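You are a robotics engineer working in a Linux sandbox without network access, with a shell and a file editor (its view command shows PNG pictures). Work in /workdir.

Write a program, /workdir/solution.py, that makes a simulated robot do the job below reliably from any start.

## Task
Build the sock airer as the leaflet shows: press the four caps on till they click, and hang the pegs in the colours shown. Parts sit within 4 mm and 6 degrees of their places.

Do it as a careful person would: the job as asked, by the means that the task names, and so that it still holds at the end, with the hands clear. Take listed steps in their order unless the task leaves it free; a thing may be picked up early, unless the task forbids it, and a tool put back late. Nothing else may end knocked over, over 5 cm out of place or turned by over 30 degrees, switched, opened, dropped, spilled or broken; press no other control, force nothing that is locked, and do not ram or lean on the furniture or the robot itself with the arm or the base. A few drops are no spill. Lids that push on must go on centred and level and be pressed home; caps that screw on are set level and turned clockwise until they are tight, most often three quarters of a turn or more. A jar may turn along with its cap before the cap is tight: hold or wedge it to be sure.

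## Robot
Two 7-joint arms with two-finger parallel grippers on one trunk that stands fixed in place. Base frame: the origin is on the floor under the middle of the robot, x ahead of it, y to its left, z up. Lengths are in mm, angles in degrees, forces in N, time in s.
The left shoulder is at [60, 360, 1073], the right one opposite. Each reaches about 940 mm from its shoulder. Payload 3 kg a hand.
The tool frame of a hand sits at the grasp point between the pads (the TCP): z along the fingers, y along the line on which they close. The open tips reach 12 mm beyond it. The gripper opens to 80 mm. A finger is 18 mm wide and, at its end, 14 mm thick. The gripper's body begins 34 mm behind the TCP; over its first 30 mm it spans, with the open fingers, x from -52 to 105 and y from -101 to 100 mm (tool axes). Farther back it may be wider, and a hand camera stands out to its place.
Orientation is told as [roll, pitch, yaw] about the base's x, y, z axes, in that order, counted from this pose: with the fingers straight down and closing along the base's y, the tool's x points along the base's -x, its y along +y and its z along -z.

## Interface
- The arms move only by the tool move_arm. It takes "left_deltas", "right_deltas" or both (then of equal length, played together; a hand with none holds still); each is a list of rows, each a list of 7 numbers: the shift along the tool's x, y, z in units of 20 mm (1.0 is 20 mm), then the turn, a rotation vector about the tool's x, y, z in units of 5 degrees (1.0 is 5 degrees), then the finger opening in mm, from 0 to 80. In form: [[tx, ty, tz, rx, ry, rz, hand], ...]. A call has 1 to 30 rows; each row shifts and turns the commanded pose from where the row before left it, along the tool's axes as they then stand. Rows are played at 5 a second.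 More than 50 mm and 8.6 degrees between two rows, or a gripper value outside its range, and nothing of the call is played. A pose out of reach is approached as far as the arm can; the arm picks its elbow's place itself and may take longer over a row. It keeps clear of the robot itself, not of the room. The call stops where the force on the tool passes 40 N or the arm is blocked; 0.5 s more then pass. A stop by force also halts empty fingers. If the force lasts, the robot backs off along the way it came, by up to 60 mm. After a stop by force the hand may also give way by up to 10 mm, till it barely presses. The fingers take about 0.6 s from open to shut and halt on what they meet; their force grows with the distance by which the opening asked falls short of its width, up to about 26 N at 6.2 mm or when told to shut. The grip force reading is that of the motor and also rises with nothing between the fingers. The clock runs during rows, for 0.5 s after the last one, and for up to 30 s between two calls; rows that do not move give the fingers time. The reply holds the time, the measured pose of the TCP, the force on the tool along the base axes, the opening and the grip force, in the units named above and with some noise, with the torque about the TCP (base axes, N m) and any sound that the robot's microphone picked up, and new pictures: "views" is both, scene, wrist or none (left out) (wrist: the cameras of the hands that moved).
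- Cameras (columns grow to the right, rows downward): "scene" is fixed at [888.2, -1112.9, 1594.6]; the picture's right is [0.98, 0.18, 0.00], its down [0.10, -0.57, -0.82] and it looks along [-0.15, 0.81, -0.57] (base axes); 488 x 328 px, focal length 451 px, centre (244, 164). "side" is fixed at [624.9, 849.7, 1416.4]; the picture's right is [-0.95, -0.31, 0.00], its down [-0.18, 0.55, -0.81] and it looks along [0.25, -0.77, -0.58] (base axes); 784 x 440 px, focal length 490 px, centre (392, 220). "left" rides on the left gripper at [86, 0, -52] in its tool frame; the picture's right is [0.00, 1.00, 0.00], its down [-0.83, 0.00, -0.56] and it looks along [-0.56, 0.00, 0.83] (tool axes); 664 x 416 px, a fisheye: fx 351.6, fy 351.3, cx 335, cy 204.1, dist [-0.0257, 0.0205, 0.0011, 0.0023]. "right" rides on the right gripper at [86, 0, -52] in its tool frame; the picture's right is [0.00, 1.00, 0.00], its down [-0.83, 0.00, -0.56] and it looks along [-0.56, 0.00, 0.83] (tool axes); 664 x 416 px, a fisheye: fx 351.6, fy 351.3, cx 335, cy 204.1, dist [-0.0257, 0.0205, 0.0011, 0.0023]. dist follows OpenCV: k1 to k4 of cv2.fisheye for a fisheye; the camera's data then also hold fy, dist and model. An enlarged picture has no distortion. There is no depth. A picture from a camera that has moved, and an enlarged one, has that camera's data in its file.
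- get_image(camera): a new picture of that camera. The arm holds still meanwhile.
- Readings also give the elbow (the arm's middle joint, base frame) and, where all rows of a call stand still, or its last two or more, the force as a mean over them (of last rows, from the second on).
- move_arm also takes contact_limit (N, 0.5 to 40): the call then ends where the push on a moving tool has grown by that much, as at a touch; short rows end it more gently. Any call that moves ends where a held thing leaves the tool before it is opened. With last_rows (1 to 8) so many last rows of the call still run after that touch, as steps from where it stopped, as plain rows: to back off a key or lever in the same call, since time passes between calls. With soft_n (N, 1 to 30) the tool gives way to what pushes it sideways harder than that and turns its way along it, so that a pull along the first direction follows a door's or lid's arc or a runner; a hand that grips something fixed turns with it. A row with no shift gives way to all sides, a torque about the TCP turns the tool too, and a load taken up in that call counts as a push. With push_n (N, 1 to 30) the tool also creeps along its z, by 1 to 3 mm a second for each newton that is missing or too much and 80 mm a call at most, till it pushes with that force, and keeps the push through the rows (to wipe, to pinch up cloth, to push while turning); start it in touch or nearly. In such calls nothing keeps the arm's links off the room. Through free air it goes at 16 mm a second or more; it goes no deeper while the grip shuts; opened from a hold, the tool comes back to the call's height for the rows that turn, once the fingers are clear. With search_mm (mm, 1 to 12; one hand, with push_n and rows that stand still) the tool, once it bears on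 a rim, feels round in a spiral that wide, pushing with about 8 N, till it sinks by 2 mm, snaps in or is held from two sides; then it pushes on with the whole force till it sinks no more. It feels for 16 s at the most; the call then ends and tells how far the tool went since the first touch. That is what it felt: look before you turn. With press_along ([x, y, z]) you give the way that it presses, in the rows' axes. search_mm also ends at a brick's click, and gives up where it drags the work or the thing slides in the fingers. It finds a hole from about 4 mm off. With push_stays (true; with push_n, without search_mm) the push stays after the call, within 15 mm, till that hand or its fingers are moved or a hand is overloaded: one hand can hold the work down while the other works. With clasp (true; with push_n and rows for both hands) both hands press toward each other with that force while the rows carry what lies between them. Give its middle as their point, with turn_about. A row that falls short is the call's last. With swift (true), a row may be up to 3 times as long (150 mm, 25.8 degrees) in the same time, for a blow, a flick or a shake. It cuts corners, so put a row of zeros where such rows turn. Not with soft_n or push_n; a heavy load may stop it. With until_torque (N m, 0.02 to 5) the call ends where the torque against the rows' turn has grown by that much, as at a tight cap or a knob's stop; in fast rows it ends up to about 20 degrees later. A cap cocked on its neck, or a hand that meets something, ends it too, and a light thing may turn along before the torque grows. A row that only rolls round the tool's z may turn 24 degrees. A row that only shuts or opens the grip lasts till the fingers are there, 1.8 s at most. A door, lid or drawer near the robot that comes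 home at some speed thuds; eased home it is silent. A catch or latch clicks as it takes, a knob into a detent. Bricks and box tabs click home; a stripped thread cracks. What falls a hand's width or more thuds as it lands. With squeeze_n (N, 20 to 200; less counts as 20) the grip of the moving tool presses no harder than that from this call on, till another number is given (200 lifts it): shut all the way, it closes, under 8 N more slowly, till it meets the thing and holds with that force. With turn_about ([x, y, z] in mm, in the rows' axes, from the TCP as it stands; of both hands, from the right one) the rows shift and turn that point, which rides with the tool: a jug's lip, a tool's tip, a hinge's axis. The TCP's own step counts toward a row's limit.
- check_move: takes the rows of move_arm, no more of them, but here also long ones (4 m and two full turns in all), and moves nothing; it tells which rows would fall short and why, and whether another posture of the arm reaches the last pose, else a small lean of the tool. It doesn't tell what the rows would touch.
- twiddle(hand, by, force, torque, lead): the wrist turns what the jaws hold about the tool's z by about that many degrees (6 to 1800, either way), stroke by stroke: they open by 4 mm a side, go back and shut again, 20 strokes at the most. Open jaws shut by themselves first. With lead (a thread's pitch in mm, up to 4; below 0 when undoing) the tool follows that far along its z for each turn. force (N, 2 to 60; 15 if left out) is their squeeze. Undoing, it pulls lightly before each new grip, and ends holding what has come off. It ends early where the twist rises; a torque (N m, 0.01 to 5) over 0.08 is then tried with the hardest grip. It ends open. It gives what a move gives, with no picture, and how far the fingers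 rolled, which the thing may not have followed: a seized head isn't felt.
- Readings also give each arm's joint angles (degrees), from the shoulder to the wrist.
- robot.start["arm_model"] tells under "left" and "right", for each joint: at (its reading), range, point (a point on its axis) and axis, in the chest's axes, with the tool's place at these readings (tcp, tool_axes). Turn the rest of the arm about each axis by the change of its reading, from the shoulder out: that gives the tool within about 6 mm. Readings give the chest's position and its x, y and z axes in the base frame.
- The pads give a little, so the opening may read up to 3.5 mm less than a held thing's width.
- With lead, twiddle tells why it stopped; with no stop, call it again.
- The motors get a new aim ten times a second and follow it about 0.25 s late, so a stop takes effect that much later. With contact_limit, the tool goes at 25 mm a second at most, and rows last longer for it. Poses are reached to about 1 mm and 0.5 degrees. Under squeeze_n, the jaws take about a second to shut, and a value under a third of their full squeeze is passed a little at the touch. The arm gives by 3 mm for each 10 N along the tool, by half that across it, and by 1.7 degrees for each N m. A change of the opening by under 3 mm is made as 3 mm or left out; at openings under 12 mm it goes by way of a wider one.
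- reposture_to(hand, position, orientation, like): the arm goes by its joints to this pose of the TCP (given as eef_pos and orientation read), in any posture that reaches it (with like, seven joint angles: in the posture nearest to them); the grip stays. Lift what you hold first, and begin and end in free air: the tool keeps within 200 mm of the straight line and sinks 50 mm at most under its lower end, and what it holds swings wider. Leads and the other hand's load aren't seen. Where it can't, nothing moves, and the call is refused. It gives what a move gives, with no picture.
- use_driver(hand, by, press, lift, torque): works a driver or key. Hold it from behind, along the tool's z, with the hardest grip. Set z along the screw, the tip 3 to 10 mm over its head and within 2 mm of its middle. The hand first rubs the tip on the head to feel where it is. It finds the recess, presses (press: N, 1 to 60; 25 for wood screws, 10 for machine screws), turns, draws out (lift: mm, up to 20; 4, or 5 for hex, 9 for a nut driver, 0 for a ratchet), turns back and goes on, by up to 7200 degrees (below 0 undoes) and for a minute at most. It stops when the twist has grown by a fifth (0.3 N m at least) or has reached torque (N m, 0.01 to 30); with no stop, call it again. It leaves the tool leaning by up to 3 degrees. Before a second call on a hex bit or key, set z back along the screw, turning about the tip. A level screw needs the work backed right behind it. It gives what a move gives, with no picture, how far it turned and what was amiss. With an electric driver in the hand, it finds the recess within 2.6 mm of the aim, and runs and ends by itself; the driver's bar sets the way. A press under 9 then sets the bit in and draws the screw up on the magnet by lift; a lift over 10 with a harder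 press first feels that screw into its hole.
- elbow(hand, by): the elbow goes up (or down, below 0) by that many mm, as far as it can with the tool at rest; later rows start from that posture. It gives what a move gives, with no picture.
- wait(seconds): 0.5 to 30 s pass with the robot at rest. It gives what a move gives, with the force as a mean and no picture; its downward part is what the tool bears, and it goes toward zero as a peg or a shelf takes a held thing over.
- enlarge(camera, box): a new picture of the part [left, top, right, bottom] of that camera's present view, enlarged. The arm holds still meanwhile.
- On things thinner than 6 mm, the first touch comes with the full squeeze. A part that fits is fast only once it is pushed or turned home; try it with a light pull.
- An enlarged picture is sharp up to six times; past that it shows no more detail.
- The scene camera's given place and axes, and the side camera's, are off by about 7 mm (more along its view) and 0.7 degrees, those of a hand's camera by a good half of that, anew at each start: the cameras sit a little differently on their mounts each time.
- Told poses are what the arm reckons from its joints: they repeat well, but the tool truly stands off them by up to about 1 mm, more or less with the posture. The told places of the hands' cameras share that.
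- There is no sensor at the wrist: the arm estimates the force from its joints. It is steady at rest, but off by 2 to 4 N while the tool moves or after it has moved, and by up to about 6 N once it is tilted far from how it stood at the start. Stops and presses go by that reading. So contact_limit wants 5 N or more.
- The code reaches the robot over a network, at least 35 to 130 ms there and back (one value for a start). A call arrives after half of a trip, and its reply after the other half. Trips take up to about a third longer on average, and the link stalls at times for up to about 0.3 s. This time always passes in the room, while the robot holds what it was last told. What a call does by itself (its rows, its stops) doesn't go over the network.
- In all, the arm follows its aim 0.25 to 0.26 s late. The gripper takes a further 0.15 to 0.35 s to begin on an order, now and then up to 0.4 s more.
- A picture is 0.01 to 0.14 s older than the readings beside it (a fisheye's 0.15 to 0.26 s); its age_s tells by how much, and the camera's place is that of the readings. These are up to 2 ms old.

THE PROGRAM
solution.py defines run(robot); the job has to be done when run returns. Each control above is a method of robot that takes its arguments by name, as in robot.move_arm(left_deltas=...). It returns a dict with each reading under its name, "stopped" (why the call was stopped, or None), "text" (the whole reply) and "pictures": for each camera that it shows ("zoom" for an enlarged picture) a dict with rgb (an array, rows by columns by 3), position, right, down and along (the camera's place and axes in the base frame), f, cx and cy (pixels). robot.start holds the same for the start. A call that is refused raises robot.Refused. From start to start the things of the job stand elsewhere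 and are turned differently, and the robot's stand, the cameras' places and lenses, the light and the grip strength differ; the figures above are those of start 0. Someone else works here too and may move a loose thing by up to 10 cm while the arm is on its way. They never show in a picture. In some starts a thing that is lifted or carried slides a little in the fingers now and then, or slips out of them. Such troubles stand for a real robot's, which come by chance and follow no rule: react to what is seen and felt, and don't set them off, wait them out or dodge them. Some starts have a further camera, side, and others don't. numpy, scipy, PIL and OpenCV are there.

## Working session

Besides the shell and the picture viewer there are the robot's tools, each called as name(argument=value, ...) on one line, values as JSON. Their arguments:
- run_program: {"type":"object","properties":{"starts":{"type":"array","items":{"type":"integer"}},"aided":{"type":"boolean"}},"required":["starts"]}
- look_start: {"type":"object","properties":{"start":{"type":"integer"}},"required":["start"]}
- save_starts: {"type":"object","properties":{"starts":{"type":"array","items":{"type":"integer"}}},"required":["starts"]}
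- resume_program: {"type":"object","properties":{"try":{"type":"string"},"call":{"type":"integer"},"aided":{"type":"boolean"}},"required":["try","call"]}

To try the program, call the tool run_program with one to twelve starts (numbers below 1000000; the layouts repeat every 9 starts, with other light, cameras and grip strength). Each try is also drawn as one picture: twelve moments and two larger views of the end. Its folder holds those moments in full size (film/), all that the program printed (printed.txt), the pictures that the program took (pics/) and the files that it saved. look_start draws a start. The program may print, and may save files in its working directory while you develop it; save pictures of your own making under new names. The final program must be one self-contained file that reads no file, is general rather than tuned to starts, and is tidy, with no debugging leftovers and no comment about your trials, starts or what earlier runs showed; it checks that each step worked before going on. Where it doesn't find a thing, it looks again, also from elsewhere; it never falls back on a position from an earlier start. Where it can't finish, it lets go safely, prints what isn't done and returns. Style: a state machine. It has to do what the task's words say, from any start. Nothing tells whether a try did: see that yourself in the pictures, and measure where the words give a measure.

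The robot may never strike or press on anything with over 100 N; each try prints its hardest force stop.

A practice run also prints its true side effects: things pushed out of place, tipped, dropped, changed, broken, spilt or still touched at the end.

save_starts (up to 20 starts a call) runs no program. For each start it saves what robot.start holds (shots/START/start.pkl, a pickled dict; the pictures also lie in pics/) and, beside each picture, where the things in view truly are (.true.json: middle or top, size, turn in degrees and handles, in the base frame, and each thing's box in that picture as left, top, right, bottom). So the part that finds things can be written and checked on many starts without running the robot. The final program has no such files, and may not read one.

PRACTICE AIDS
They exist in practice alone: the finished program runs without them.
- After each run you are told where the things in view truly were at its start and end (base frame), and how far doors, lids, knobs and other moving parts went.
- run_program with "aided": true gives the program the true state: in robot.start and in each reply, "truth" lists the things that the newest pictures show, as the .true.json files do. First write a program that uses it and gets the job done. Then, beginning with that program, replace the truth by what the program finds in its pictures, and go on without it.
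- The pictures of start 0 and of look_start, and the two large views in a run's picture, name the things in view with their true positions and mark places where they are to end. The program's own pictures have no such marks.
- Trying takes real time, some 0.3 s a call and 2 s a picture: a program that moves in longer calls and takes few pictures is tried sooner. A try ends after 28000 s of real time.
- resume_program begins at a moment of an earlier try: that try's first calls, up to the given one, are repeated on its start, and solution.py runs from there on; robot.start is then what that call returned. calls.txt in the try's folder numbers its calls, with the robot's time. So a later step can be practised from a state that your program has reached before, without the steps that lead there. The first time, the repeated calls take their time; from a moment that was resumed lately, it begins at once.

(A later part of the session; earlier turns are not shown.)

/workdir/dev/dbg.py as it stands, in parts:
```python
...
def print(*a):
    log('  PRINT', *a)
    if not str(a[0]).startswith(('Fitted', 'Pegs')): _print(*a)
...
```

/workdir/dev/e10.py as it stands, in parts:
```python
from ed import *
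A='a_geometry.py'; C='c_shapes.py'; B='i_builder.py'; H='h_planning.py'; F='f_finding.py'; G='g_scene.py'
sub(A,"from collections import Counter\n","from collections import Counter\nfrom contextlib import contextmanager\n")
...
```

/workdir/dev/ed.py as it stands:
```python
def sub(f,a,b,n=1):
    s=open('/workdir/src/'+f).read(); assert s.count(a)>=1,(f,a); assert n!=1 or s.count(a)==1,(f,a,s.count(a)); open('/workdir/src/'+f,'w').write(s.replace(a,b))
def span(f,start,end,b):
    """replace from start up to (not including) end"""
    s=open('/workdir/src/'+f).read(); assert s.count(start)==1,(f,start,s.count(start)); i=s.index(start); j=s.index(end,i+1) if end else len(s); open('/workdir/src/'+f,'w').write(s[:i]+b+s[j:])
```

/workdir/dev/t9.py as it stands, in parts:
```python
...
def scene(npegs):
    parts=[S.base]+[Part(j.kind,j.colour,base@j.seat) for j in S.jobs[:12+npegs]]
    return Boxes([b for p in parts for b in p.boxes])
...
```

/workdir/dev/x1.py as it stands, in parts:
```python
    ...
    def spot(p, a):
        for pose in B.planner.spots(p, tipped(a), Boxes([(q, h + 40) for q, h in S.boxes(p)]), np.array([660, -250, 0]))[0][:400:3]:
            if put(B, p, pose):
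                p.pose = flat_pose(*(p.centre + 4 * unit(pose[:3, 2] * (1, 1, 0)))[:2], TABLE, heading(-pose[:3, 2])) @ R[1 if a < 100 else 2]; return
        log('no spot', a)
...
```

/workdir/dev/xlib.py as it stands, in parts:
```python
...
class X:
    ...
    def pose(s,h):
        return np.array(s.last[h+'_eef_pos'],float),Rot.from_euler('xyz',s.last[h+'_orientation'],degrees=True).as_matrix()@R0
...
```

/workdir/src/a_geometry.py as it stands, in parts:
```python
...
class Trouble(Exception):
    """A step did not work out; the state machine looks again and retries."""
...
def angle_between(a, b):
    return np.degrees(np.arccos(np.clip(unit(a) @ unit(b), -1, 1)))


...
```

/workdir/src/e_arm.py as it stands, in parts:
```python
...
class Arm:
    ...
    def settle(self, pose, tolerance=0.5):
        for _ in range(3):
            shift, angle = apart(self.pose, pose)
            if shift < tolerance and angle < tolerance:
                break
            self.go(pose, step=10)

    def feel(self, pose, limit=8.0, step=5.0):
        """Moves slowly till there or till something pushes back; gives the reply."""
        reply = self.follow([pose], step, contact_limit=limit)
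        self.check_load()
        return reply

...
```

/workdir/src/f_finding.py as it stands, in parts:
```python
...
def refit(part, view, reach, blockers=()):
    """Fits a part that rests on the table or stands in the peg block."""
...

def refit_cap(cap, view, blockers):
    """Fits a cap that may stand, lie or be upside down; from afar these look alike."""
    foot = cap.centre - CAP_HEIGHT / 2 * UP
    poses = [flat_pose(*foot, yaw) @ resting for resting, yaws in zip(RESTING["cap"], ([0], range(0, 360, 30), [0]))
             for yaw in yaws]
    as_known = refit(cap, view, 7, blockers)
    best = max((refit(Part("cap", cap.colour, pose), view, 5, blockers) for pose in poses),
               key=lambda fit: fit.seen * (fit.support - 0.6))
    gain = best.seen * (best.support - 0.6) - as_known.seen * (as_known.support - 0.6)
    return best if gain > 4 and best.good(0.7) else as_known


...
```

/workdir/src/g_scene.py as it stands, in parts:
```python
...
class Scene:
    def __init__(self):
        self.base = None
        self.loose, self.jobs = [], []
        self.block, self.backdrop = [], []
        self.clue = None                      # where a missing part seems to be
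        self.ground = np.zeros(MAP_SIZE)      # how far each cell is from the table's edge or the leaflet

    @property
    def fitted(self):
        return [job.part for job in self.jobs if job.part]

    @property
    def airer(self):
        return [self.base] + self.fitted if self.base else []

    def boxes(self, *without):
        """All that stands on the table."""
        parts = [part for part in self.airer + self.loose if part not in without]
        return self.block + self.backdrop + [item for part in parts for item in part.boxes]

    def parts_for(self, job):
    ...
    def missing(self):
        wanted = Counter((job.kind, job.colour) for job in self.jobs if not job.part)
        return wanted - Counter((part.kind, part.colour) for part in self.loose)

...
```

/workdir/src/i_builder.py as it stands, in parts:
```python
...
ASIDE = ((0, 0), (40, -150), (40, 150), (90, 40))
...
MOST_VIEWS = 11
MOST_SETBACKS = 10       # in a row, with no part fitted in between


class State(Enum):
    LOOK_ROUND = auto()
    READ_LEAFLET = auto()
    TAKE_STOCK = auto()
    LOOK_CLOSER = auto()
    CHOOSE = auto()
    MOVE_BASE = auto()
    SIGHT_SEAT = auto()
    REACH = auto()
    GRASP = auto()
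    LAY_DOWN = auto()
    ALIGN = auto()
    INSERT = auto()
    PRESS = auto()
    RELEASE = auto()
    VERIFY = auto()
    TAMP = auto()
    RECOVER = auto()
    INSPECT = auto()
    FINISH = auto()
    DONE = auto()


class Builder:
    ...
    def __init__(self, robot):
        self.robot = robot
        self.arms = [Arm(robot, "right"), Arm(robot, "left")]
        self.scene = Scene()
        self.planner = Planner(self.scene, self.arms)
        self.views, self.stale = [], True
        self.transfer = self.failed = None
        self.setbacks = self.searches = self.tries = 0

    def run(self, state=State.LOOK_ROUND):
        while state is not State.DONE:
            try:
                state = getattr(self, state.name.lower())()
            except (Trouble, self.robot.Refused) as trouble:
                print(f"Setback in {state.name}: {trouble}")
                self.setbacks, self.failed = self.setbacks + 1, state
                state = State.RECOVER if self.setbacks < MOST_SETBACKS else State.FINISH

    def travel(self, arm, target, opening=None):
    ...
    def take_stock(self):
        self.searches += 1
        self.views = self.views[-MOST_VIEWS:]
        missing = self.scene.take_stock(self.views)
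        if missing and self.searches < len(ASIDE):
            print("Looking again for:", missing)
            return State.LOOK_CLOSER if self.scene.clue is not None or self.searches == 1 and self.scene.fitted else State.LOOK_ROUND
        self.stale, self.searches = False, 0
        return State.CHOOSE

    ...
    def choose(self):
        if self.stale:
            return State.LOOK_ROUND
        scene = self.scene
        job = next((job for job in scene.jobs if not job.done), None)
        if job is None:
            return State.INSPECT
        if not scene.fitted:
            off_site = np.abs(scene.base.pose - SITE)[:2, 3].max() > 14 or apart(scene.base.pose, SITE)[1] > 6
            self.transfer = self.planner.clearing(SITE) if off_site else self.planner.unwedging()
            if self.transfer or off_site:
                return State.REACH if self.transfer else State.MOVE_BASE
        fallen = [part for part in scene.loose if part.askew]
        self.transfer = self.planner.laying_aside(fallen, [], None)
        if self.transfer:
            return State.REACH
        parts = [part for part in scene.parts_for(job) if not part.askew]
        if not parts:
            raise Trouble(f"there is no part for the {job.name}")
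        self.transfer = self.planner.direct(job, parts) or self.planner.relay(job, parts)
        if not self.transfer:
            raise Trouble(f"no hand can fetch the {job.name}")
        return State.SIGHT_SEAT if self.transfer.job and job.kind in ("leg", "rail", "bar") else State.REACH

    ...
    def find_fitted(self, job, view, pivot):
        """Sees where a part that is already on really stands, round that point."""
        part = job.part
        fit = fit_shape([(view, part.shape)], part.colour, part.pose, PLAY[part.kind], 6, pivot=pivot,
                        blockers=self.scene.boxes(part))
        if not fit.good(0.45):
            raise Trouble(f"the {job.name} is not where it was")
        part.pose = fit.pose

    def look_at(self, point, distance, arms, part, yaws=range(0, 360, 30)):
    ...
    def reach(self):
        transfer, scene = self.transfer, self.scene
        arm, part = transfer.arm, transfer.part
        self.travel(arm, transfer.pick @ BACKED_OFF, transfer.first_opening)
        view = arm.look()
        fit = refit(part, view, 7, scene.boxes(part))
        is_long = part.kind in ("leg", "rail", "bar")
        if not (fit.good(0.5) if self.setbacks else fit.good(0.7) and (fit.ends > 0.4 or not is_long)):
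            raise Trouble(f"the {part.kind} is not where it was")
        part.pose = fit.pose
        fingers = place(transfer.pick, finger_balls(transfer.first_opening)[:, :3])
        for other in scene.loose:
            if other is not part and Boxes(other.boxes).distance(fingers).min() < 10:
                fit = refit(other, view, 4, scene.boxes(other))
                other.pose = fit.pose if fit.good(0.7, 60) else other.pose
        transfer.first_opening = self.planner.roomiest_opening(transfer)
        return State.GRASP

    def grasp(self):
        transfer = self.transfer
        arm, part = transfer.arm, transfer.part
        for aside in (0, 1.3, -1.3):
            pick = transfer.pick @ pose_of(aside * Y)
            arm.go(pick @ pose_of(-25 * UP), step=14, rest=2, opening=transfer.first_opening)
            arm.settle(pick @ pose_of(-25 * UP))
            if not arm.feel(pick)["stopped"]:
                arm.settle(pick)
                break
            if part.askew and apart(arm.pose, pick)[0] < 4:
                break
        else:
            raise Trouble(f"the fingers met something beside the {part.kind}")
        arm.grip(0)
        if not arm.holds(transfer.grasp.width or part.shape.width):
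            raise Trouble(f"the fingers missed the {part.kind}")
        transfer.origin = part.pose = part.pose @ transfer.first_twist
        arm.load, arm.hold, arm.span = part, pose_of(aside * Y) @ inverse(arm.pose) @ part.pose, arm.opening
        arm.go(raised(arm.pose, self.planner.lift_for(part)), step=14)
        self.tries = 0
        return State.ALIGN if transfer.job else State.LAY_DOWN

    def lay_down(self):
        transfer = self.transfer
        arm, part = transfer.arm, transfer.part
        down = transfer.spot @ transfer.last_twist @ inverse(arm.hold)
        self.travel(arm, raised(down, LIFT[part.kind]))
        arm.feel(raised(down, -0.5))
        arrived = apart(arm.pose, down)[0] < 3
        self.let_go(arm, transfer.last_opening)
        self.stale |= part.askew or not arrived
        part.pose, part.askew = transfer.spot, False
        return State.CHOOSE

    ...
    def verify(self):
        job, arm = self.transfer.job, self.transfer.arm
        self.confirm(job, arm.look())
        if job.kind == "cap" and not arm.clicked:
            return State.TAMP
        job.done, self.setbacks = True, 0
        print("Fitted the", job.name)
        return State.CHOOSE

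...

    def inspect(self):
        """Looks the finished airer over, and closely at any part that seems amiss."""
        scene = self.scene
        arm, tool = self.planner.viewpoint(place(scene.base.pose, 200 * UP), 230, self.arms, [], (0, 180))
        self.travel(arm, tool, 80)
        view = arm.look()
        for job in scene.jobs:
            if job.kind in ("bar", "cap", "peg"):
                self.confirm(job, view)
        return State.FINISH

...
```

```bash
cd /workdir/dev; cat dbg.py mk.py ed.py w1.py; cat mock.py dm.py
```

```text
# ---- development logging
import pickle, time, sys, base64
np.set_printoptions(precision=1, suppress=True, linewidth=200)
LOG = open('log.txt', 'w')
_print = print
def log(*a):
    _print(*a, file=LOG, flush=True)
def print(*a):
    log('  PRINT', *a)
    if not str(a[0]).startswith(('Fitted', 'Pegs')): _print(*a)
class Spy:
    def __init__(s, robot): s.r = robot; s.n = 0; s.t = 0; s.Refused = robot.Refused; s.start = robot.start; s.truth = []; s.state = ''; s.best = s.troubles = 0; s.told = set()
    def __getattr__(s, name):
        f = getattr(s.r, name)
        def call(**k):
            s.n += 1
            r = f(**k); s.t = r.get('time', s.t)
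            if r.get('truth') and r.get('pictures'):
                s.truth = r['truth']
                with open('truth.pkl', 'ab') as out: pickle.dump((s.n, s.t, s.truth), out)
                B = getattr(s, 'B', None) if 'B' in s.__dict__ else None
                if B and B.scene.jobs and B.scene.base and s.state != 'look_round':
                    for t in s.truth:
                        P = [p for p in B.scene.airer + B.scene.loose if p.kind in t['name'].split()[-1] and (p.kind != 'peg' or p.colour in t['name'])]
                        if P:
                            p = min(P, key=lambda p: np.linalg.norm(p.centre - t['centre'])); key = tuple(np.round(np.array(t['centre']) / 8))
                            if np.linalg.norm(p.centre - t['centre']) > (2.5 if any(a.load is p for a in B.arms) else 7) and key not in s.told:
                                s.told.add(key); log('   !! #%d' % s.n, t['name'], 'is at', t['centre'], 'model', p.centre, 'HELD' if any(a.load is p for a in B.arms) else '')
            if name == 'move_arm':
                h = 'left' if 'left_deltas' in k else 'right'
                extra = [l for l in r['text'].split('\n') if not l.startswith(('left_', 'right_', 'time', 'chest', 'left j', 'right j', 'stops so', 'truth'))]
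                o = k.get('contact_limit', '')
                if o or r['stopped'] or r.get('heard') or r[h + '_grip_width'] < 1:
                    log('   #%d t=%.0f' % (s.n, s.t), h[0], o, r[h + '_eef_pos'], 'F', r[h + '_ft_force'], 'w', r[h + '_grip_width'], 'STOP' if 'as much as was asked' in str(r['stopped']) else 'STOPPED ' + r['stopped'][:150] if r['stopped'] else '', 'HEARD ' + r['heard'] if r.get('heard') else '')
            return r
        return call
_fit = fit_shape
def shape_name(shape):
    return next((k for k, v in SHAPES.items() if v is shape), 'peg_above' if shape is PEG_ABOVE_BLOCK else 'other')
def pack(v):
    d = dict(v.__dict__); d['rgb'] = cv2.imencode('.png', v.rgb.astype(np.uint8))[1]; return d
def fit_shape(sights, colour, pose, slack, reach=5.0, frame=np.eye(3), pivot=None, blockers=()):
    f = _fit(sights, colour, pose, slack, reach, frame, pivot, blockers)
    SPY.best = max(SPY.best, f.support) if SPY.state == 'align' and frame[0, 0] != 1 else 0
    if SPY.state not in ('take_stock', 'look_round') and colour:
        v, shape = sights[0]; c = shape.centre if pivot is None else place(inverse(pose), pivot); kind = shape_name(shape)
        at = place(f.pose, shape.centre if kind != 'peg_above' else SHAPES['peg'].centre)
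        T = [t for t in SPY.truth if kind[:3] in t['name'].split()[-1]]
        e = min((at - t['centre'] for t in T), key=np.linalg.norm, default=None)
        if not hasattr(v, 'number'):
            v.number = SPY.n; pickle.dump(pack(v), open('v%04d.pkl' % SPY.n, 'wb'))
        with open('fits.pkl', 'ab') as out:
            pickle.dump(dict(n=v.number, state=SPY.state, kind=kind, colour=colour, pose=pose, slack=slack, reach=reach, frame=frame, pivot=pivot, blockers=list(blockers), fit=(f.pose, f.support, f.seen)), out)
        if not (SPY.state == 'align' and frame[0, 0] != 1): log('   fit #%d %s %.2f/%d e%.1f' % (v.number, kind, f.support, f.seen, f.ends), 'moved', place(f.pose, c) - place(pose, c), Rotation.from_matrix(f.pose[:3, :3] @ pose[:3, :3].T).as_rotvec(degrees=True), '' if e is None or np.linalg.norm(e) > 30 else 'err %s' % e)
    return f
_find_load = Arm.find_load
def find_load(a, view, blockers):
    h = a.hold; n = SPY.fits = 0; t = time.process_time()
    _find_load(a, view, blockers)
    d = a.hold @ inverse(h); at = a.load.centre
    T = [t for t in SPY.truth if a.load.kind[:3] in t['name'].split()[-1]]
    e = min((at - t['centre'] for t in T), key=np.linalg.norm, default=None)
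    log('   load #%d %s best %.2f' % (SPY.n, a.load.kind, SPY.best), 'slid', d[:3, 3], Rotation.from_matrix(d[:3, :3]).as_rotvec(degrees=True), '' if e is None or np.linalg.norm(e) > 30 else 'err %s' % e, 'cpu %.1f' % (time.process_time() - t))
    SPY.best = 0
Arm.find_load = find_load
def dump_state(B):
    keep = B.robot, B.views; B.robot = None; B.views = []
    for a in B.arms: a.robot = None
    def plain(o, memo):
        if id(o) in memo: return memo[id(o)]
        if isinstance(o, State): return {'__s': o.name}
        if isinstance(o, (list, tuple)): return type(o)(plain(x, memo) for x in o)
        if type(o).__name__ in ('Builder', 'Arm', 'Kinematics', 'Scene', 'Part', 'Job', 'Transfer', 'Planner', 'Grasp'):
            d = memo[id(o)] = {'__c': type(o).__name__}
            for k, v in o.__dict__.items(): d[k] = plain(v, memo)
            return d
        return o
    pickle.dump(plain(B, {}), open('s%04d.pkl' % SPY.n, 'wb'))
    B.robot, B.views = keep
    for a in B.arms: a.robot = B.robot
def load_state(data):
    def build(o, memo):
        if id(o) in memo: return memo[id(o)]
        if isinstance(o, (list, tuple)): return type(o)(build(x, memo) for x in o)
        if isinstance(o, dict) and '__s' in o: return State[o['__s']]
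        if isinstance(o, dict) and '__c' in o:
            x = memo[id(o)] = object.__new__(globals()[o['__c']])
            for k, v in o.items():
                if k != '__c': x.__dict__[k] = build(v, memo)
            return x
        return o
    return build(data, {})
class Halt(BaseException): pass
def traced(name):
    f = getattr(Builder, name)
    def g(B):
        SPY.state = name; SPY.B = B; t = time.process_time()
        if name in ('choose', 'recover', 'align', 'reach'): dump_state(B)
        if name == 'choose' and sum(j.done for j in B.scene.jobs) >= STOP_AFTER: raise Halt
        if name == 'take_stock': pickle.dump([pack(v) for v in B.views], open('round%04d.pkl' % SPY.n, 'wb')); dump_state(B)
        log('%s #%d t=%.0f' % (name.upper(), SPY.n, SPY.t))
        try: r = f(B)
        except Trouble as e:
            log('  TROUBLE', e)
            SPY.troubles += 1
            if SPY.troubles >= STOP_SETBACKS: print('halt', name, e); raise Halt
            _print('#%d' % SPY.n, end=' ')
            raise
        if name == 'take_stock': log('  STOCK', dict(Counter(p.kind for p in B.scene.loose)), 'base', B.scene.base.pose[:2, 3], round(heading(B.scene.base.pose[:3, 0])), 'cpu %.0f' % (time.process_time() - t))
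        if name == 'choose' and B.transfer and r.name in ('REACH', 'SIGHT_SEAT'):
            T = B.transfer; e = (B.scene.goal(T.job) if T.job else T.spot) @ T.last_twist @ T.grasp.pose
            d = lambda p: '(%d,%d) y%d l%d' % (*p[:2, 3], heading(-p[:3, 0]), np.degrees(np.arcsin(p[2, 0])))
            log('  PLAN %s %s %s -> %s %s m%d o%d/%d cpu %.0fs' % (T.arm.name, T.part.kind, d(T.pick), T.job.name if T.job else 'SPOT', d(e), T.mark, T.first_opening, T.last_opening, time.process_time() - t))
        return r
    setattr(Builder, name, g)
for _s in State:
    if _s is not State.DONE: traced(_s.name.lower())
STOP_AFTER, STOP_SETBACKS, RESUME = 99, 99, None
def FIXUP(B):
    B.scene.__dict__.setdefault('clue', None); B.transfer = None
    for a in B.arms: a.__dict__.setdefault('span', 0)

def run(robot):
    global SPY
    SPY = Spy(robot)
    try:
        if RESUME:
            B = load_state(pickle.loads(base64.b64decode(RESUME[1]))); B.robot = SPY; SPY.n = RESUME[0]
            for a in B.arms: a.robot = SPY
            B.setbacks = 0
            FIXUP(B)
            B.run(State[RESUME[2]])
        else:
            Builder(SPY).run()
    except Halt:
        print('halted at', SPY.n)
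    except Exception:
        import traceback; log(traceback.format_exc()); _print('CRASH', traceback.format_exc()[-250:])
    import resource
    log('END t=%.0f calls %d cpu %.0f rss %d' % (SPY.t, SPY.n, time.process_time(), resource.getrusage(resource.RUSAGE_SELF).ru_maxrss / 1024))

# ---- drop injection
DROPS = None     # kind -> chance per carry
SKIP = ()        # kinds that are left where they fall
import zlib
_travel = Builder.travel
def travel(B, arm, target, opening=None):
    if DROPS and arm.load and SPY.state in ('align', 'lay_down') and apart(arm.pose, target)[0] > 60:
        if 'rng' not in SPY.__dict__: SPY.rng = np.random.default_rng(zlib.crc32(np.array(SPY.start['left_eef_pos']).tobytes()) + SEED); SPY.dropped = Counter()
        job = B.transfer.job
        if job and not SPY.dropped[job.name] and SPY.rng.random() < DROPS.get(arm.load.kind, 0):
            SPY.dropped[job.name] += 1
            for o in B.arms:
                if o is not arm: B.park(o)
            poses = [arm.pose] + paced([arm.pose] + B.planner.route(arm, target), ROW_SHIFT)
            k = int(len(poses) * SPY.rng.uniform(*DROP_SPAN)); rows = []
            for i, (a, b) in enumerate(zip(poses, poses[1:])):
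                c = inverse(a) @ b
                rows.append([*c[:3, 3] / 20, *Rotation.from_matrix(c[:3, :3]).as_rotvec(degrees=True) / 5, 0 if i < k - 1 else arm.span + 14])
            rows = (rows + [[0] * 6 + [arm.span + 14]] * 3)[:k + 3]
            log('  DROP', job.name, 'row', k, 'of', len(poses), poses[min(k, len(poses) - 1)][:3, 3]); _print('drop', job.name, end='; ')
            load = arm.load; arm.load = None; arm.play(rows); arm.grip(0); arm.load = load; SPY.lost = job
            SPY.troubles -= 1
            arm.check_load()
    return _travel(B, arm, target, opening)
Builder.travel = travel
SEED, DROP_SPAN = 0, (0.1, 1.0)
_take_stock = Builder.take_stock
def take_stock(B):
    r = _take_stock(B)
    for p in B.scene.loose:
        if p.askew or p.kind in ('cap', 'peg') and not p.upright: log('  FALLEN', p.kind, p.colour, p.centre, 'axis', np.round(100 * p.pose[:3, p.shape.axis]), 'askew' * p.askew)
    job = SPY.__dict__.get('lost')
    if job and job.kind in SKIP:
        if B.searches < 2 and r is not State.CHOOSE or B.searches == 0 and len(B.views) == 4:
            B.searches = 1
            if len(B.views) == 4: return State.LOOK_CLOSER
        B.scene.jobs.remove(job); SPY.lost = None; B.stale, B.searches, B.setbacks = False, 0, 0
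        B.scene.loose = [p for p in B.scene.loose if p.upright and not p.askew]
        return State.CHOOSE
    return r
Builder.take_stock = take_stock
"""mk.py STOP_AFTER STOP_SETBACKS [run call STATE]"""
import sys,ld,base64,glob
s=ld.source()+'\n\n'+open('/workdir/dev/dbg.py').read()
s+='\nSTOP_AFTER, STOP_SETBACKS = %s, %s\n'%tuple(sys.argv[1:3])
if len(sys.argv)>3:
    f=glob.glob('/workdir/runs/%s/s%04d.pkl'%(sys.argv[3].replace('_','_start'),int(sys.argv[4])))[0]
    s+='RESUME = (%s, %r, %r)\n'%(sys.argv[4],base64.b64encode(open(f,'rb').read()),sys.argv[5])
import os
s+=os.environ.get('X','')+'\n'
open('/workdir/solution.py','w').write(s)
def sub(f,a,b,n=1):
    s=open('/workdir/src/'+f).read(); assert s.count(a)>=1,(f,a); assert n!=1 or s.count(a)==1,(f,a,s.count(a)); open('/workdir/src/'+f,'w').write(s.replace(a,b))
def span(f,start,end,b):
    """replace from start up to (not including) end"""
    s=open('/workdir/src/'+f).read(); assert s.count(start)==1,(f,start,s.count(start)); i=s.index(start); j=s.index(end,i+1) if end else len(s); open('/workdir/src/'+f,'w').write(s[:i]+b+s[j:])
PALM = np.array([0, 0, -70.0])
def wriggle(starts, opening, obstacles, held, middle, chance):
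    """A way for the hand from one of these tight poses out to free air, found by growing a tree of small steps."""
    def room(poses):
        return hand_room(poses, opening, obstacles, held)

    poses, rooms, parents = starts, room(starts), np.full(len(starts), -1)
    for it in range(80):
        palms = spread(poses, PALM[None])[:, 0]
        _, cell, crowd = np.unique(np.c_[palms // 15, poses[:, :2, 1] // 0.12], axis=0, return_inverse=True, return_counts=True)
        odds = np.exp(np.linalg.norm((palms - middle)[:, :2], axis=1) / 25 + np.clip(rooms, 0, 8) / 4) / crowd[cell.ravel()] ** 2
        picked = chance.choice(len(poses), 300, p=odds / odds.sum())
        steps = np.tile(np.eye(4), (300, 1, 1))
        steps[:, :3, :3] = Rotation.from_rotvec(chance.uniform(-2.5, 2.5, (300, 3)), degrees=True).as_matrix()
        steps[:, :3, 3] = chance.uniform(-8, 8, (300, 3))
        new = poses[picked] @ pose_of(PALM) @ steps @ pose_of(-PALM)
        new_rooms = room(new)
        ok = new_rooms > np.minimum(rooms[picked], 3)
        free = len(poses) + np.flatnonzero(new_rooms[ok] > 12)
        poses, rooms, parents = np.vstack([poses, new[ok]]), np.r_[rooms, new_rooms[ok]], np.r_[parents, picked[ok]]
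        for rise in range(20, 260, 20):
            free = free[room(raised(poses[free], rise)) > 12]
        if len(free):
            way = [free[0]]
            while parents[way[-1]] >= 0:
                way.append(parents[way[-1]])
            return poses[way[::-1]]
    return None

def pinches(part, opening, chance, count=3000):
    """Tool poses from which the shutting jaws would gather up a small part, wherever it is between them."""
    points = chance.choice(place(part.pose, part.shape.core[2:-2]), count)
    most_skew = 55 if part.kind == "peg" else 180
    yaws = heading(part.pose[:3, 2]) + chance.uniform(-most_skew, most_skew, count) + chance.choice((0, 180), count)
    leans, asides = chance.uniform(-20, 58, count), chance.uniform(-1, 1, count) * (opening / 2 - 12)
    floor = place(part.pose, part.shape.corners)[:, 2].min()
    tools = np.array([pose_of((*point[:2], floor + tip_reach(lean)), hand_axes(yaw, lean)) @ pose_of(aside * Y) for point, yaw, lean, aside in zip(points, yaws, leans, asides)])
    return shifted(tools, -tools[:, :3, 2] * (1, 1, 0) * 8)
"""kinematic mock: no pictures, true poses"""
exec(open('vt.py').read())
import time,json,glob,copy
COL={'far':('purple','purple','blue','blue'),'near':('red','red','yellow','yellow')}
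class Mock:
    class Refused(Exception): pass
    def __init__(s,st): s.start=st; s.t=0; s.calls=0; s.pics=0; s.worst=99
    def move_arm(s,left_deltas=None,right_deltas=None,**kw):
        arm=s.B.arms[1 if left_deltas else 0]; rows=left_deltas or right_deltas; P=arm.pose; q=arm.joints[None]; s.calls+=1
        for r in rows:
            assert np.linalg.norm(r[:3])*20<=50 and np.linalg.norm(r[3:6])*5<=8.6
            P=P@pose_of(np.array(r[:3])*20,Rotation.from_rotvec(np.array(r[3:6])*5,degrees=True).as_matrix())
            q,m=arm.kinematics.solve([P],q,6)
            if m[0]<-6: print('   margin',arm.name,m,q.round(),P[:3,3])
        s.t+=len(rows)*.2+.5; g=rows[-1][6]
        if g==0: g=s.B.transfer.part.shape.width-.5
        n=arm.name
        return {'stopped':None,'heard':'snap',n+'_eef_pos':P[:3,3],n+'_orientation':Rotation.from_matrix(P[:3,:3]@FINGERS_DOWN).as_euler('xyz',degrees=True),n+'_joint angles':q[0],n+'_grip_width':g,n+'_ft_force':np.zeros(3)}
def fit_shape(sights,colour,pose,*a,**k): return Fit(pose,.9,200,.9)
def look(s): s.robot.pics+=1; return None
Arm.look=look
LAY=pickle.load(open('layouts.pkl','rb'))
def mock(k,quiet=False):
    st=pickle.load(open('/workdir/shots/%d/start.pkl'%k,'rb')); R=Mock(st); B=R.B=Builder(R); S=B.scene; L=LAY[k%9]
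    S.jobs=leaflet_jobs(COL); S.base=Part(*L['base']); S.loose=[Part(*p) for p in L['loose']]; S.block,S.backdrop,S.ground=L['block'],L['backdrop'],L['ground']; B.stale=False
    state=State.CHOOSE; t0=time.time(); out=[]
    while state not in(State.DONE,State.LOOK_ROUND):
        t=time.time(); old=state
        try: state=getattr(B,state.name.lower())()
        except Trouble as e: print('TROUBLE',old,e); break
        if old is State.CHOOSE and state in(State.REACH,State.SIGHT_SEAT):
            T=B.transfer; p=T.pick; e=(S.goal(T.job) if T.job else T.spot)@T.last_twist@T.grasp.pose
            d=lambda p:'(%d,%d) y%d l%d'%(*p[:2,3],heading(-p[:3,0]),np.degrees(np.arcsin(p[2,0])))
            out.append('%s %s %s -> %s %s m%d o%d/%d %.0fs'%(T.arm.name[0],T.part.kind,d(p),T.job.name if T.job else 'SPOT',d(e),T.mark,T.first_opening,T.last_opening,time.time()-t))
            if not quiet: print(out[-1])
    print('layout',k,'done',sum(j.done for j in S.jobs),'transfers',len(out),'sim %.0f s, calls %d, pics %d, cpu %.0f'%(R.t,R.calls,R.pics,time.time()-t0))
    return B
import builtins
def print(*a,**k):
    if not str(a[0]).startswith('Fitted'): builtins.print(*a,**k,flush=True)
if __name__=='__main__':
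    for k in sys.argv[1:]: B=mock(int(k),len(sys.argv)>2)
exec(open('mock.py').read().split("if __name__")[0])
_r=Planner.route
def route(s,arm,target):
    try: return _r(s,arm,target)
    except Trouble:
        q,m=arm.kinematics.solve([target]); print('from',arm.pose[:3,3],arm.joints.round(),'to',target[:3,3],q.round(),m)
        ob=Boxes(s.scene.boxes(arm.load)); held=place(arm.hold, arm.load.shape.skin) if arm.load else None
        for P,j in((arm.pose,arm.joints),(target,q[0])):
            R=np.array([raised(P,r) for r in range(0,250,20)]); print(hand_room(R,arm.opening,ob,held).round(),arm.kinematics.solve(R,np.tile(j,(len(R),1)))[1].round())
        raise
Planner.route=route
for k in sys.argv[1:]: mock(int(k),True)
```

```bash
cd /workdir/runs; ls; grep -h -E "DROP|FALLEN" 019_*/log.txt 020_*/log.txt 021_*/log.txt 022_*/log.txt 2>/dev/null | cut -c1-150 | uniq | head -80; du -sh .
```

```text
002_start0
003_start0
004_start0
005_start0
006_start0
007_start0
009_start1
009_start2
009_start3
010_start0
011_start0
012_start0
013_start0
014_start0
015_start0
016_start0
017_start1
017_start2
017_start3
017_start4
017_start5
017_start6
017_start7
017_start8
018_start1
018_start18
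018_start2
018_start23
018_start3
018_start4
018_start6
018_start7
018_start8
019_start4
020_start1
021_start1
022_start1
023_start0
023_start4
023_start7
024_start4
  DROP far left cap row 8 of 19 [ 781.  -153.8 1025.2]
  DROP far right cap row 11 of 13 [ 762.1 -115.9  998.8]
  DROP near left cap row 16 of 17 [615.3 140.2 989.1]
  DROP near right cap row 6 of 11 [ 678.  -150.2  997.1]
  DROP purple peg 1 of the far bar row 6 of 16 [ 826.4 -198.5 1003.7]
  FALLEN peg purple [ 822.9 -139.3  748.2] axis [ -3. 100.   6.] 
  FALLEN peg purple [ 825.6 -141.1  748.2] axis [ -5. 100.   6.] 
  DROP purple peg 2 of the far bar row 10 of 13 [ 776.    10.6 1055. ]
  FALLEN peg purple [ 809.9 -114.3  765.8] axis [-28.  89.  35.] askew
  FALLEN peg purple [ 813.9 -142.2  759.8] axis [ 30. -84. -44.] askew
  DROP blue peg 3 of the far bar row 9 of 13 [ 763.8  -51.3 1084.1]
2.1G	.
```

```bash
cd /workdir/dev; cat t19.py vt.py st.py; cat lg.sh show.sh; ls
```

```text
exec(open('/workdir/dev/st.py').read()); exec(open('w1.py').read())
B=state('018_8',594); S=B.scene; base=S.base.pose; kind=sys.argv[1]; npegs=int(sys.argv[2])
parts=[S.base]+[Part(j.kind,j.colour,base@j.seat) for j in S.jobs[:12+npegs]]; boxes=[b for p in parts for b in p.boxes]
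rng=np.random.default_rng(1); im=np.zeros((400,620,3),np.uint8); n=good=0; T0=time.time()
while n<int(sys.argv[3]):
    part=Part(kind,'red',base@flat_pose(rng.uniform(-90,90),rng.uniform(-145,145),6.1,rng.uniform(0,360))@RESTING[kind][1])
    c=place(part.pose,part.shape.corners); loc=place(inverse(base),c)
    if Boxes(boxes).distance(c).min()<-.5 or (np.abs(loc[:,:2])>TRAY_HALF).any(): continue
    n+=1; way=None; ch=np.random.default_rng(0); col=(0,0,255); t=time.time()
    for opening in (45,80):
        tools=pinches(part,opening,ch); ob=Boxes(boxes+part.boxes); tools=tools[hand_room(tools,opening,ob)>0.5]
        for arm in B.arms:
            if len(tools) and way is None:
                q,m=arm.kinematics.solve(tools,rounds=14); ok=tools[(m>0)&(arm_room(arm,q,ob)>0)]
                if len(ok):
                    col=(0,255,255); way=wriggle(ok,opening,ob,None,S.base.centre,ch)
        if way is not None: col=(0,255,0) if opening<80 else (255,255,0); break
    good+=way is not None
    a,b=[tuple((np.array([310,200])-2*place(inverse(base)@part.pose,[0,0,z])[1::-1]).astype(int).tolist()) for z in (0,part.shape.length)]
    cv2.line(im,a,b,col,2); cv2.circle(im,b,6,col,-1)
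print(kind,npegs,good,'of',n,'%.0fs'%(time.time()-T0)); cv2.rectangle(im,(8,8),(612,392),(255,255,255)); cv2.imwrite('/tmp/cov_%s%d.png'%(kind,npegs),im)
import ld,pickle,sys
exec(ld.source())
from show import sheet
np.set_printoptions(precision=2,suppress=True,linewidth=200)
def told(p): return pose_of(p['position'],Rotation.from_matrix(np.c_[p['right'],p['down'],p['along']]).as_matrix())
def epose(e): return pose_of(e[:3],Rotation.from_rotvec(np.radians(e[3:6])).as_matrix())
def loadv(f,e=np.zeros(6),tone=(.2,-.25,4.3)):
    d=pickle.load(open(f,'rb')); h=d['cam']; st=d['state']
    tool=pose_of(st[h+'_eef_pos'],Rotation.from_euler('xyz',st[h+'_orientation'],degrees=True).as_matrix()@FINGERS_DOWN)
    cam=told(d['pic']); cam[:3,3]=place(tool,(86,0,-52))
    if isinstance(e,np.ndarray) and e.ndim==1:
        M=pose_of((86,0,-52),np.array([[0,1,0],[-.827,0,-.562],[-.562,0,.827]]).T); e=M@epose(e)@inverse(M)
    v=View(d['pic'],tool@e@inverse(tool)@cam,np.array(tone),placed_boxes(tool,hand_boxes(st[h+'_grip_width']))); v.tool=tool; v.state=st; v.opening=st[h+'_grip_width']
    return v
def draw(v,shape,pose,im=None,blockers=(),col=None,k=1):
    if im is None: im=cv2.resize(np.clip(255*(v.rgb[...,::-1]/255*1.3)**.8,0,255).astype(np.uint8),None,fx=k,fy=k,interpolation=cv2.INTER_CUBIC)
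    P,n,c=edge_points(v,shape,pose,Boxes(v.hand+list(blockers)))
    for u,cc in zip(v.pixels(place(pose,P)),c): cv2.circle(im,tuple((((u+.5)*k-.5)*16).round().astype(int).tolist()),14,col or ((0,255,255) if cc else (0,0,255)),-1,cv2.LINE_AA,4)
    return im
FLAT=(10,10,.01,.01,.01,5)
"""offline access to dumped states"""
exec(open('/workdir/dev/ov.py').read().split("if __name__")[0])
import time
_s=open('/workdir/dev/dbg.py').read(); exec(_s[_s.index('def load_state'):_s.index('class Halt')])
def state(r,n): return load_state(pickle.load(open(rundir(r)+'/s%04d.pkl'%n,'rb')))
def dsc(p): return '(%d,%d,%d) y%d l%d'%(*p[:3,3],heading(-p[:3,0]),np.degrees(np.arcsin(p[2,0])))
def plan(B,T):
    if not T: return None
    e=(B.scene.goal(T.job) if T.job else T.spot)@T.last_twist@T.grasp.pose
    return '%s %s %s -> %s %s m%d o%d/%d'%(T.arm.name,T.part.kind,dsc(T.pick),T.job.name if T.job else 'SPOT',dsc(e),T.mark,T.first_opening,T.last_opening)
#!/bin/bash
# lg.sh run_start [width] : compact log
f=$(ls -d /workdir/runs/${1/_/_start}* | head -1)/log.txt
sed -e "s/  */ /g; s/\[ /[/g" $f | grep -v -E "^(REACH|GRASP|LAY_DOWN|RELEASE|VERIFY|INSERT|CHOOSE)| PRINT Fitted" | cut -c1-${2:-200}
show () 
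{ 
    ./lg.sh $1 140 | awk -v a="$2" -v b="$3" '{ if (match($0,/#[0-9]+/)) n=substr($0,RSTART+1,RLENGTH-1)+0; if (n>=a && n<=b) print }' | grep -v -E "^(ALIGN|SIGHT)"
}
cal1.py
cal2.py
col.py
d1.py
dbg.py
dm.py
e1.py
e10.py
e2.py
e3.py
e4.py
e5.py
e6.py
e7.py
e8.py
e9.py
e_b.npy
e_right0.npy
ed.py
f1.py
f2.py
f3.py
kfit.py
lay.py
layouts.pkl
ld.py
lg.sh
m1.log
m1.py
m2.log
m2.py
m3.py
m4.py
mk.py
mklay.py
mklay2.py
mock.log
mock.py
mont.py
multi.py
ov.py
p1.py
post.pkl
rf.py
s1.py
s2.py
show.py
show.sh
st.py
t1.py
t10.py
t11.py
t12.py
t13.py
t14.py
t15.py
t16.py
t17.py
t18.py
t19.py
t2.py
t20.py
t3.py
t4.py
t5.py
t6.py
t7.py
t8.py
t9.py
tb.py
vt.py
w1.py
x1.py
xlib.py
z.py
```

```bash
cd /workdir/dev; cat > e11.py <<'EOF'
from ed import *
F='i_builder.py'
sub(F,'''MOST_SETBACKS = 10       # in a row, with no part fitted in between
''','''MOST_SETBACKS = 8        # in a row, with no part fitted in between
MOST_DETOURS = 16        # likewise: moves of parts or of the base that fit nothing
''')
sub(F,'''        self.setbacks = self.searches = self.tries = 0
''','''        self.setbacks = self.detours = self.searches = self.tries = 0
''')
sub(F,'''                self.setbacks, self.failed = self.setbacks + 1, state
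                state = State.RECOVER if self.setbacks < MOST_SETBACKS else State.FINISH
''','''                self.setbacks, self.failed = self.setbacks + 1, state
                state = State.RECOVER if self.setbacks < MOST_SETBACKS else State.GIVE_UP
''')
sub(F,'''    INSPECT = auto()
''','''    GIVE_UP = auto()
    INSPECT = auto()
''')
span(F,'''        if missing and self.searches < len(ASIDE):''','''        self.stale, self.searches = False, 0''','''        if missing:
            print("Not seen yet:", ", ".join(f"{colour} {kind}" for kind, colour in missing))
        has_clue = self.scene.clue is not None
        if self.searches == 1 and (has_clue or missing and self.scene.fitted):
            return State.LOOK_CLOSER
        if missing and self.searches < len(ASIDE):
            return State.LOOK_CLOSER if has_clue and self.searches % 2 else State.LOOK_ROUND
''')
sub(F,'''        job = next((job for job in scene.jobs if not job.done), None)
        if job is None:
            return State.INSPECT
''','''        job = scene.next_job
        if job is None:
            return State.INSPECT
        self.detours += 1
        if self.detours > MOST_DETOURS + self.setbacks:
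            return State.GIVE_UP
''')
sub(F,'''        if not parts:
            raise Trouble(f"there is no part for the {job.name}")
''','''        if not parts:
            self.setbacks += 2       # each search for it has been thorough
            raise Trouble(f"there is no part for the {job.name}")
''')
sub(F,'''        fit = refit(part, view, 7, scene.boxes(part))
        is_long''','''        fit = (refit_cap if part.kind == "cap" else refit)(part, view, 7, scene.boxes(part))
        is_long''')
sub(F,'''        part.pose = fit.pose
        fingers =''','''        before, part.pose = part.pose, fit.pose
        if part.kind == "cap" and angle_between(before[:3, 2], fit.pose[:3, 2]) > 20:
            return State.CHOOSE
        fingers =''')
sub('f_finding.py','def refit_cap(cap, view, blockers):','def refit_cap(cap, view, reach, blockers):')
sub('f_finding.py','as_known = refit(cap, view, 7, blockers)','as_known = refit(cap, view, reach, blockers)')
sub(F,'''            if not arm.feel(pick)["stopped"]:
                arm.settle(pick)
                break
''','''            stopped = arm.feel(pick)["stopped"]
            if not stopped:
                arm.settle(pick)
                break
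            if "blocked" in stopped:
                raise Trouble(f"the {arm.name} arm met something on its way to the {part.kind}")
''')
sub(F,'''        self.stale |= part.askew or not arrived
''','''        may_roll = part.kind in ("cap", "peg") and transfer.spot[2, 2] < 0.9
        self.stale |= part.askew or may_roll or not arrived
''')
sub(F,'''        job.done, self.setbacks = True, 0
''','''        job.done, self.setbacks, self.detours = True, 0, 0
''')
sub(F,'''    def inspect(self):''','''    def give_up(self):
        """The other caps and pegs can still go on if one of them cannot; all else ends the job."""
        job = self.scene.next_job
        if not job or job.kind not in ("cap", "peg"):
            return State.FINISH
        print("Giving up on the", job.name)
        job.given_up, self.setbacks, self.detours = True, 0, 0
        return State.RECOVER

    def inspect(self):''')
sub(F,'''            if job.kind in ("bar", "cap", "peg"):
                self.confirm''','''            if job.done and job.kind in ("bar", "cap", "peg"):
                self.confirm''')
G='g_scene.py'
sub(G,'''    @property
    def fitted(self):''','''    @property
    def next_job(self):
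        return next((job for job in self.jobs if not (job.done or job.given_up)), None)

    @property
    def fitted(self):''')
sub(G,'for job in self.jobs if not job.part)','for job in self.jobs if not (job.part or job.given_up))')
EOF
python3 e11.py; grep -h -o "STOPPED.*" ../runs/*/log.txt | cut -c1-110 | sed 's/[0-9.]\+/N/g' | sort | uniq -c | sort -rn | head; sed -i 's/B.scene.__dict__.setdefault(.clue., None); B.transfer = None/B.scene.__dict__.setdefault("clue", None); B.transfer = None; B.detours = 0/' dbg.py; timeout 500 python3 dm.py 0 4
```

```text
      3 STOPPED stopped in row N (right hand): the arm was blocked (forearm on something outside); the commanded pose 
      2 STOPPED stopped in row N (right hand): the held thing left the tool; the commanded pose is now the measured on
      1 STOPPED stopped in row N (right hand): the held thing left the tool; the commanded pose is now the measured o
      1 STOPPED stopped in row N (left hand): the held thing left the tool; the commanded pose is now the measured on
The airer is built.
layout 0 done 20 transfers 27 sim 601 s, calls 286, pics 82, cpu 54
The airer is built.
layout 4 done 20 transfers 26 sim 588 s, calls 278, pics 81, cpu 44
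```

```bash
cd /workdir/dev; unset X; python3 mk.py 99 8; cp -r ../src ../src_ctx7; free -m
```

```text
               total        used        free      shared  buff/cache   available
Mem:            3984         330        3591          13         293        3654
Swap:              0           0           0
```

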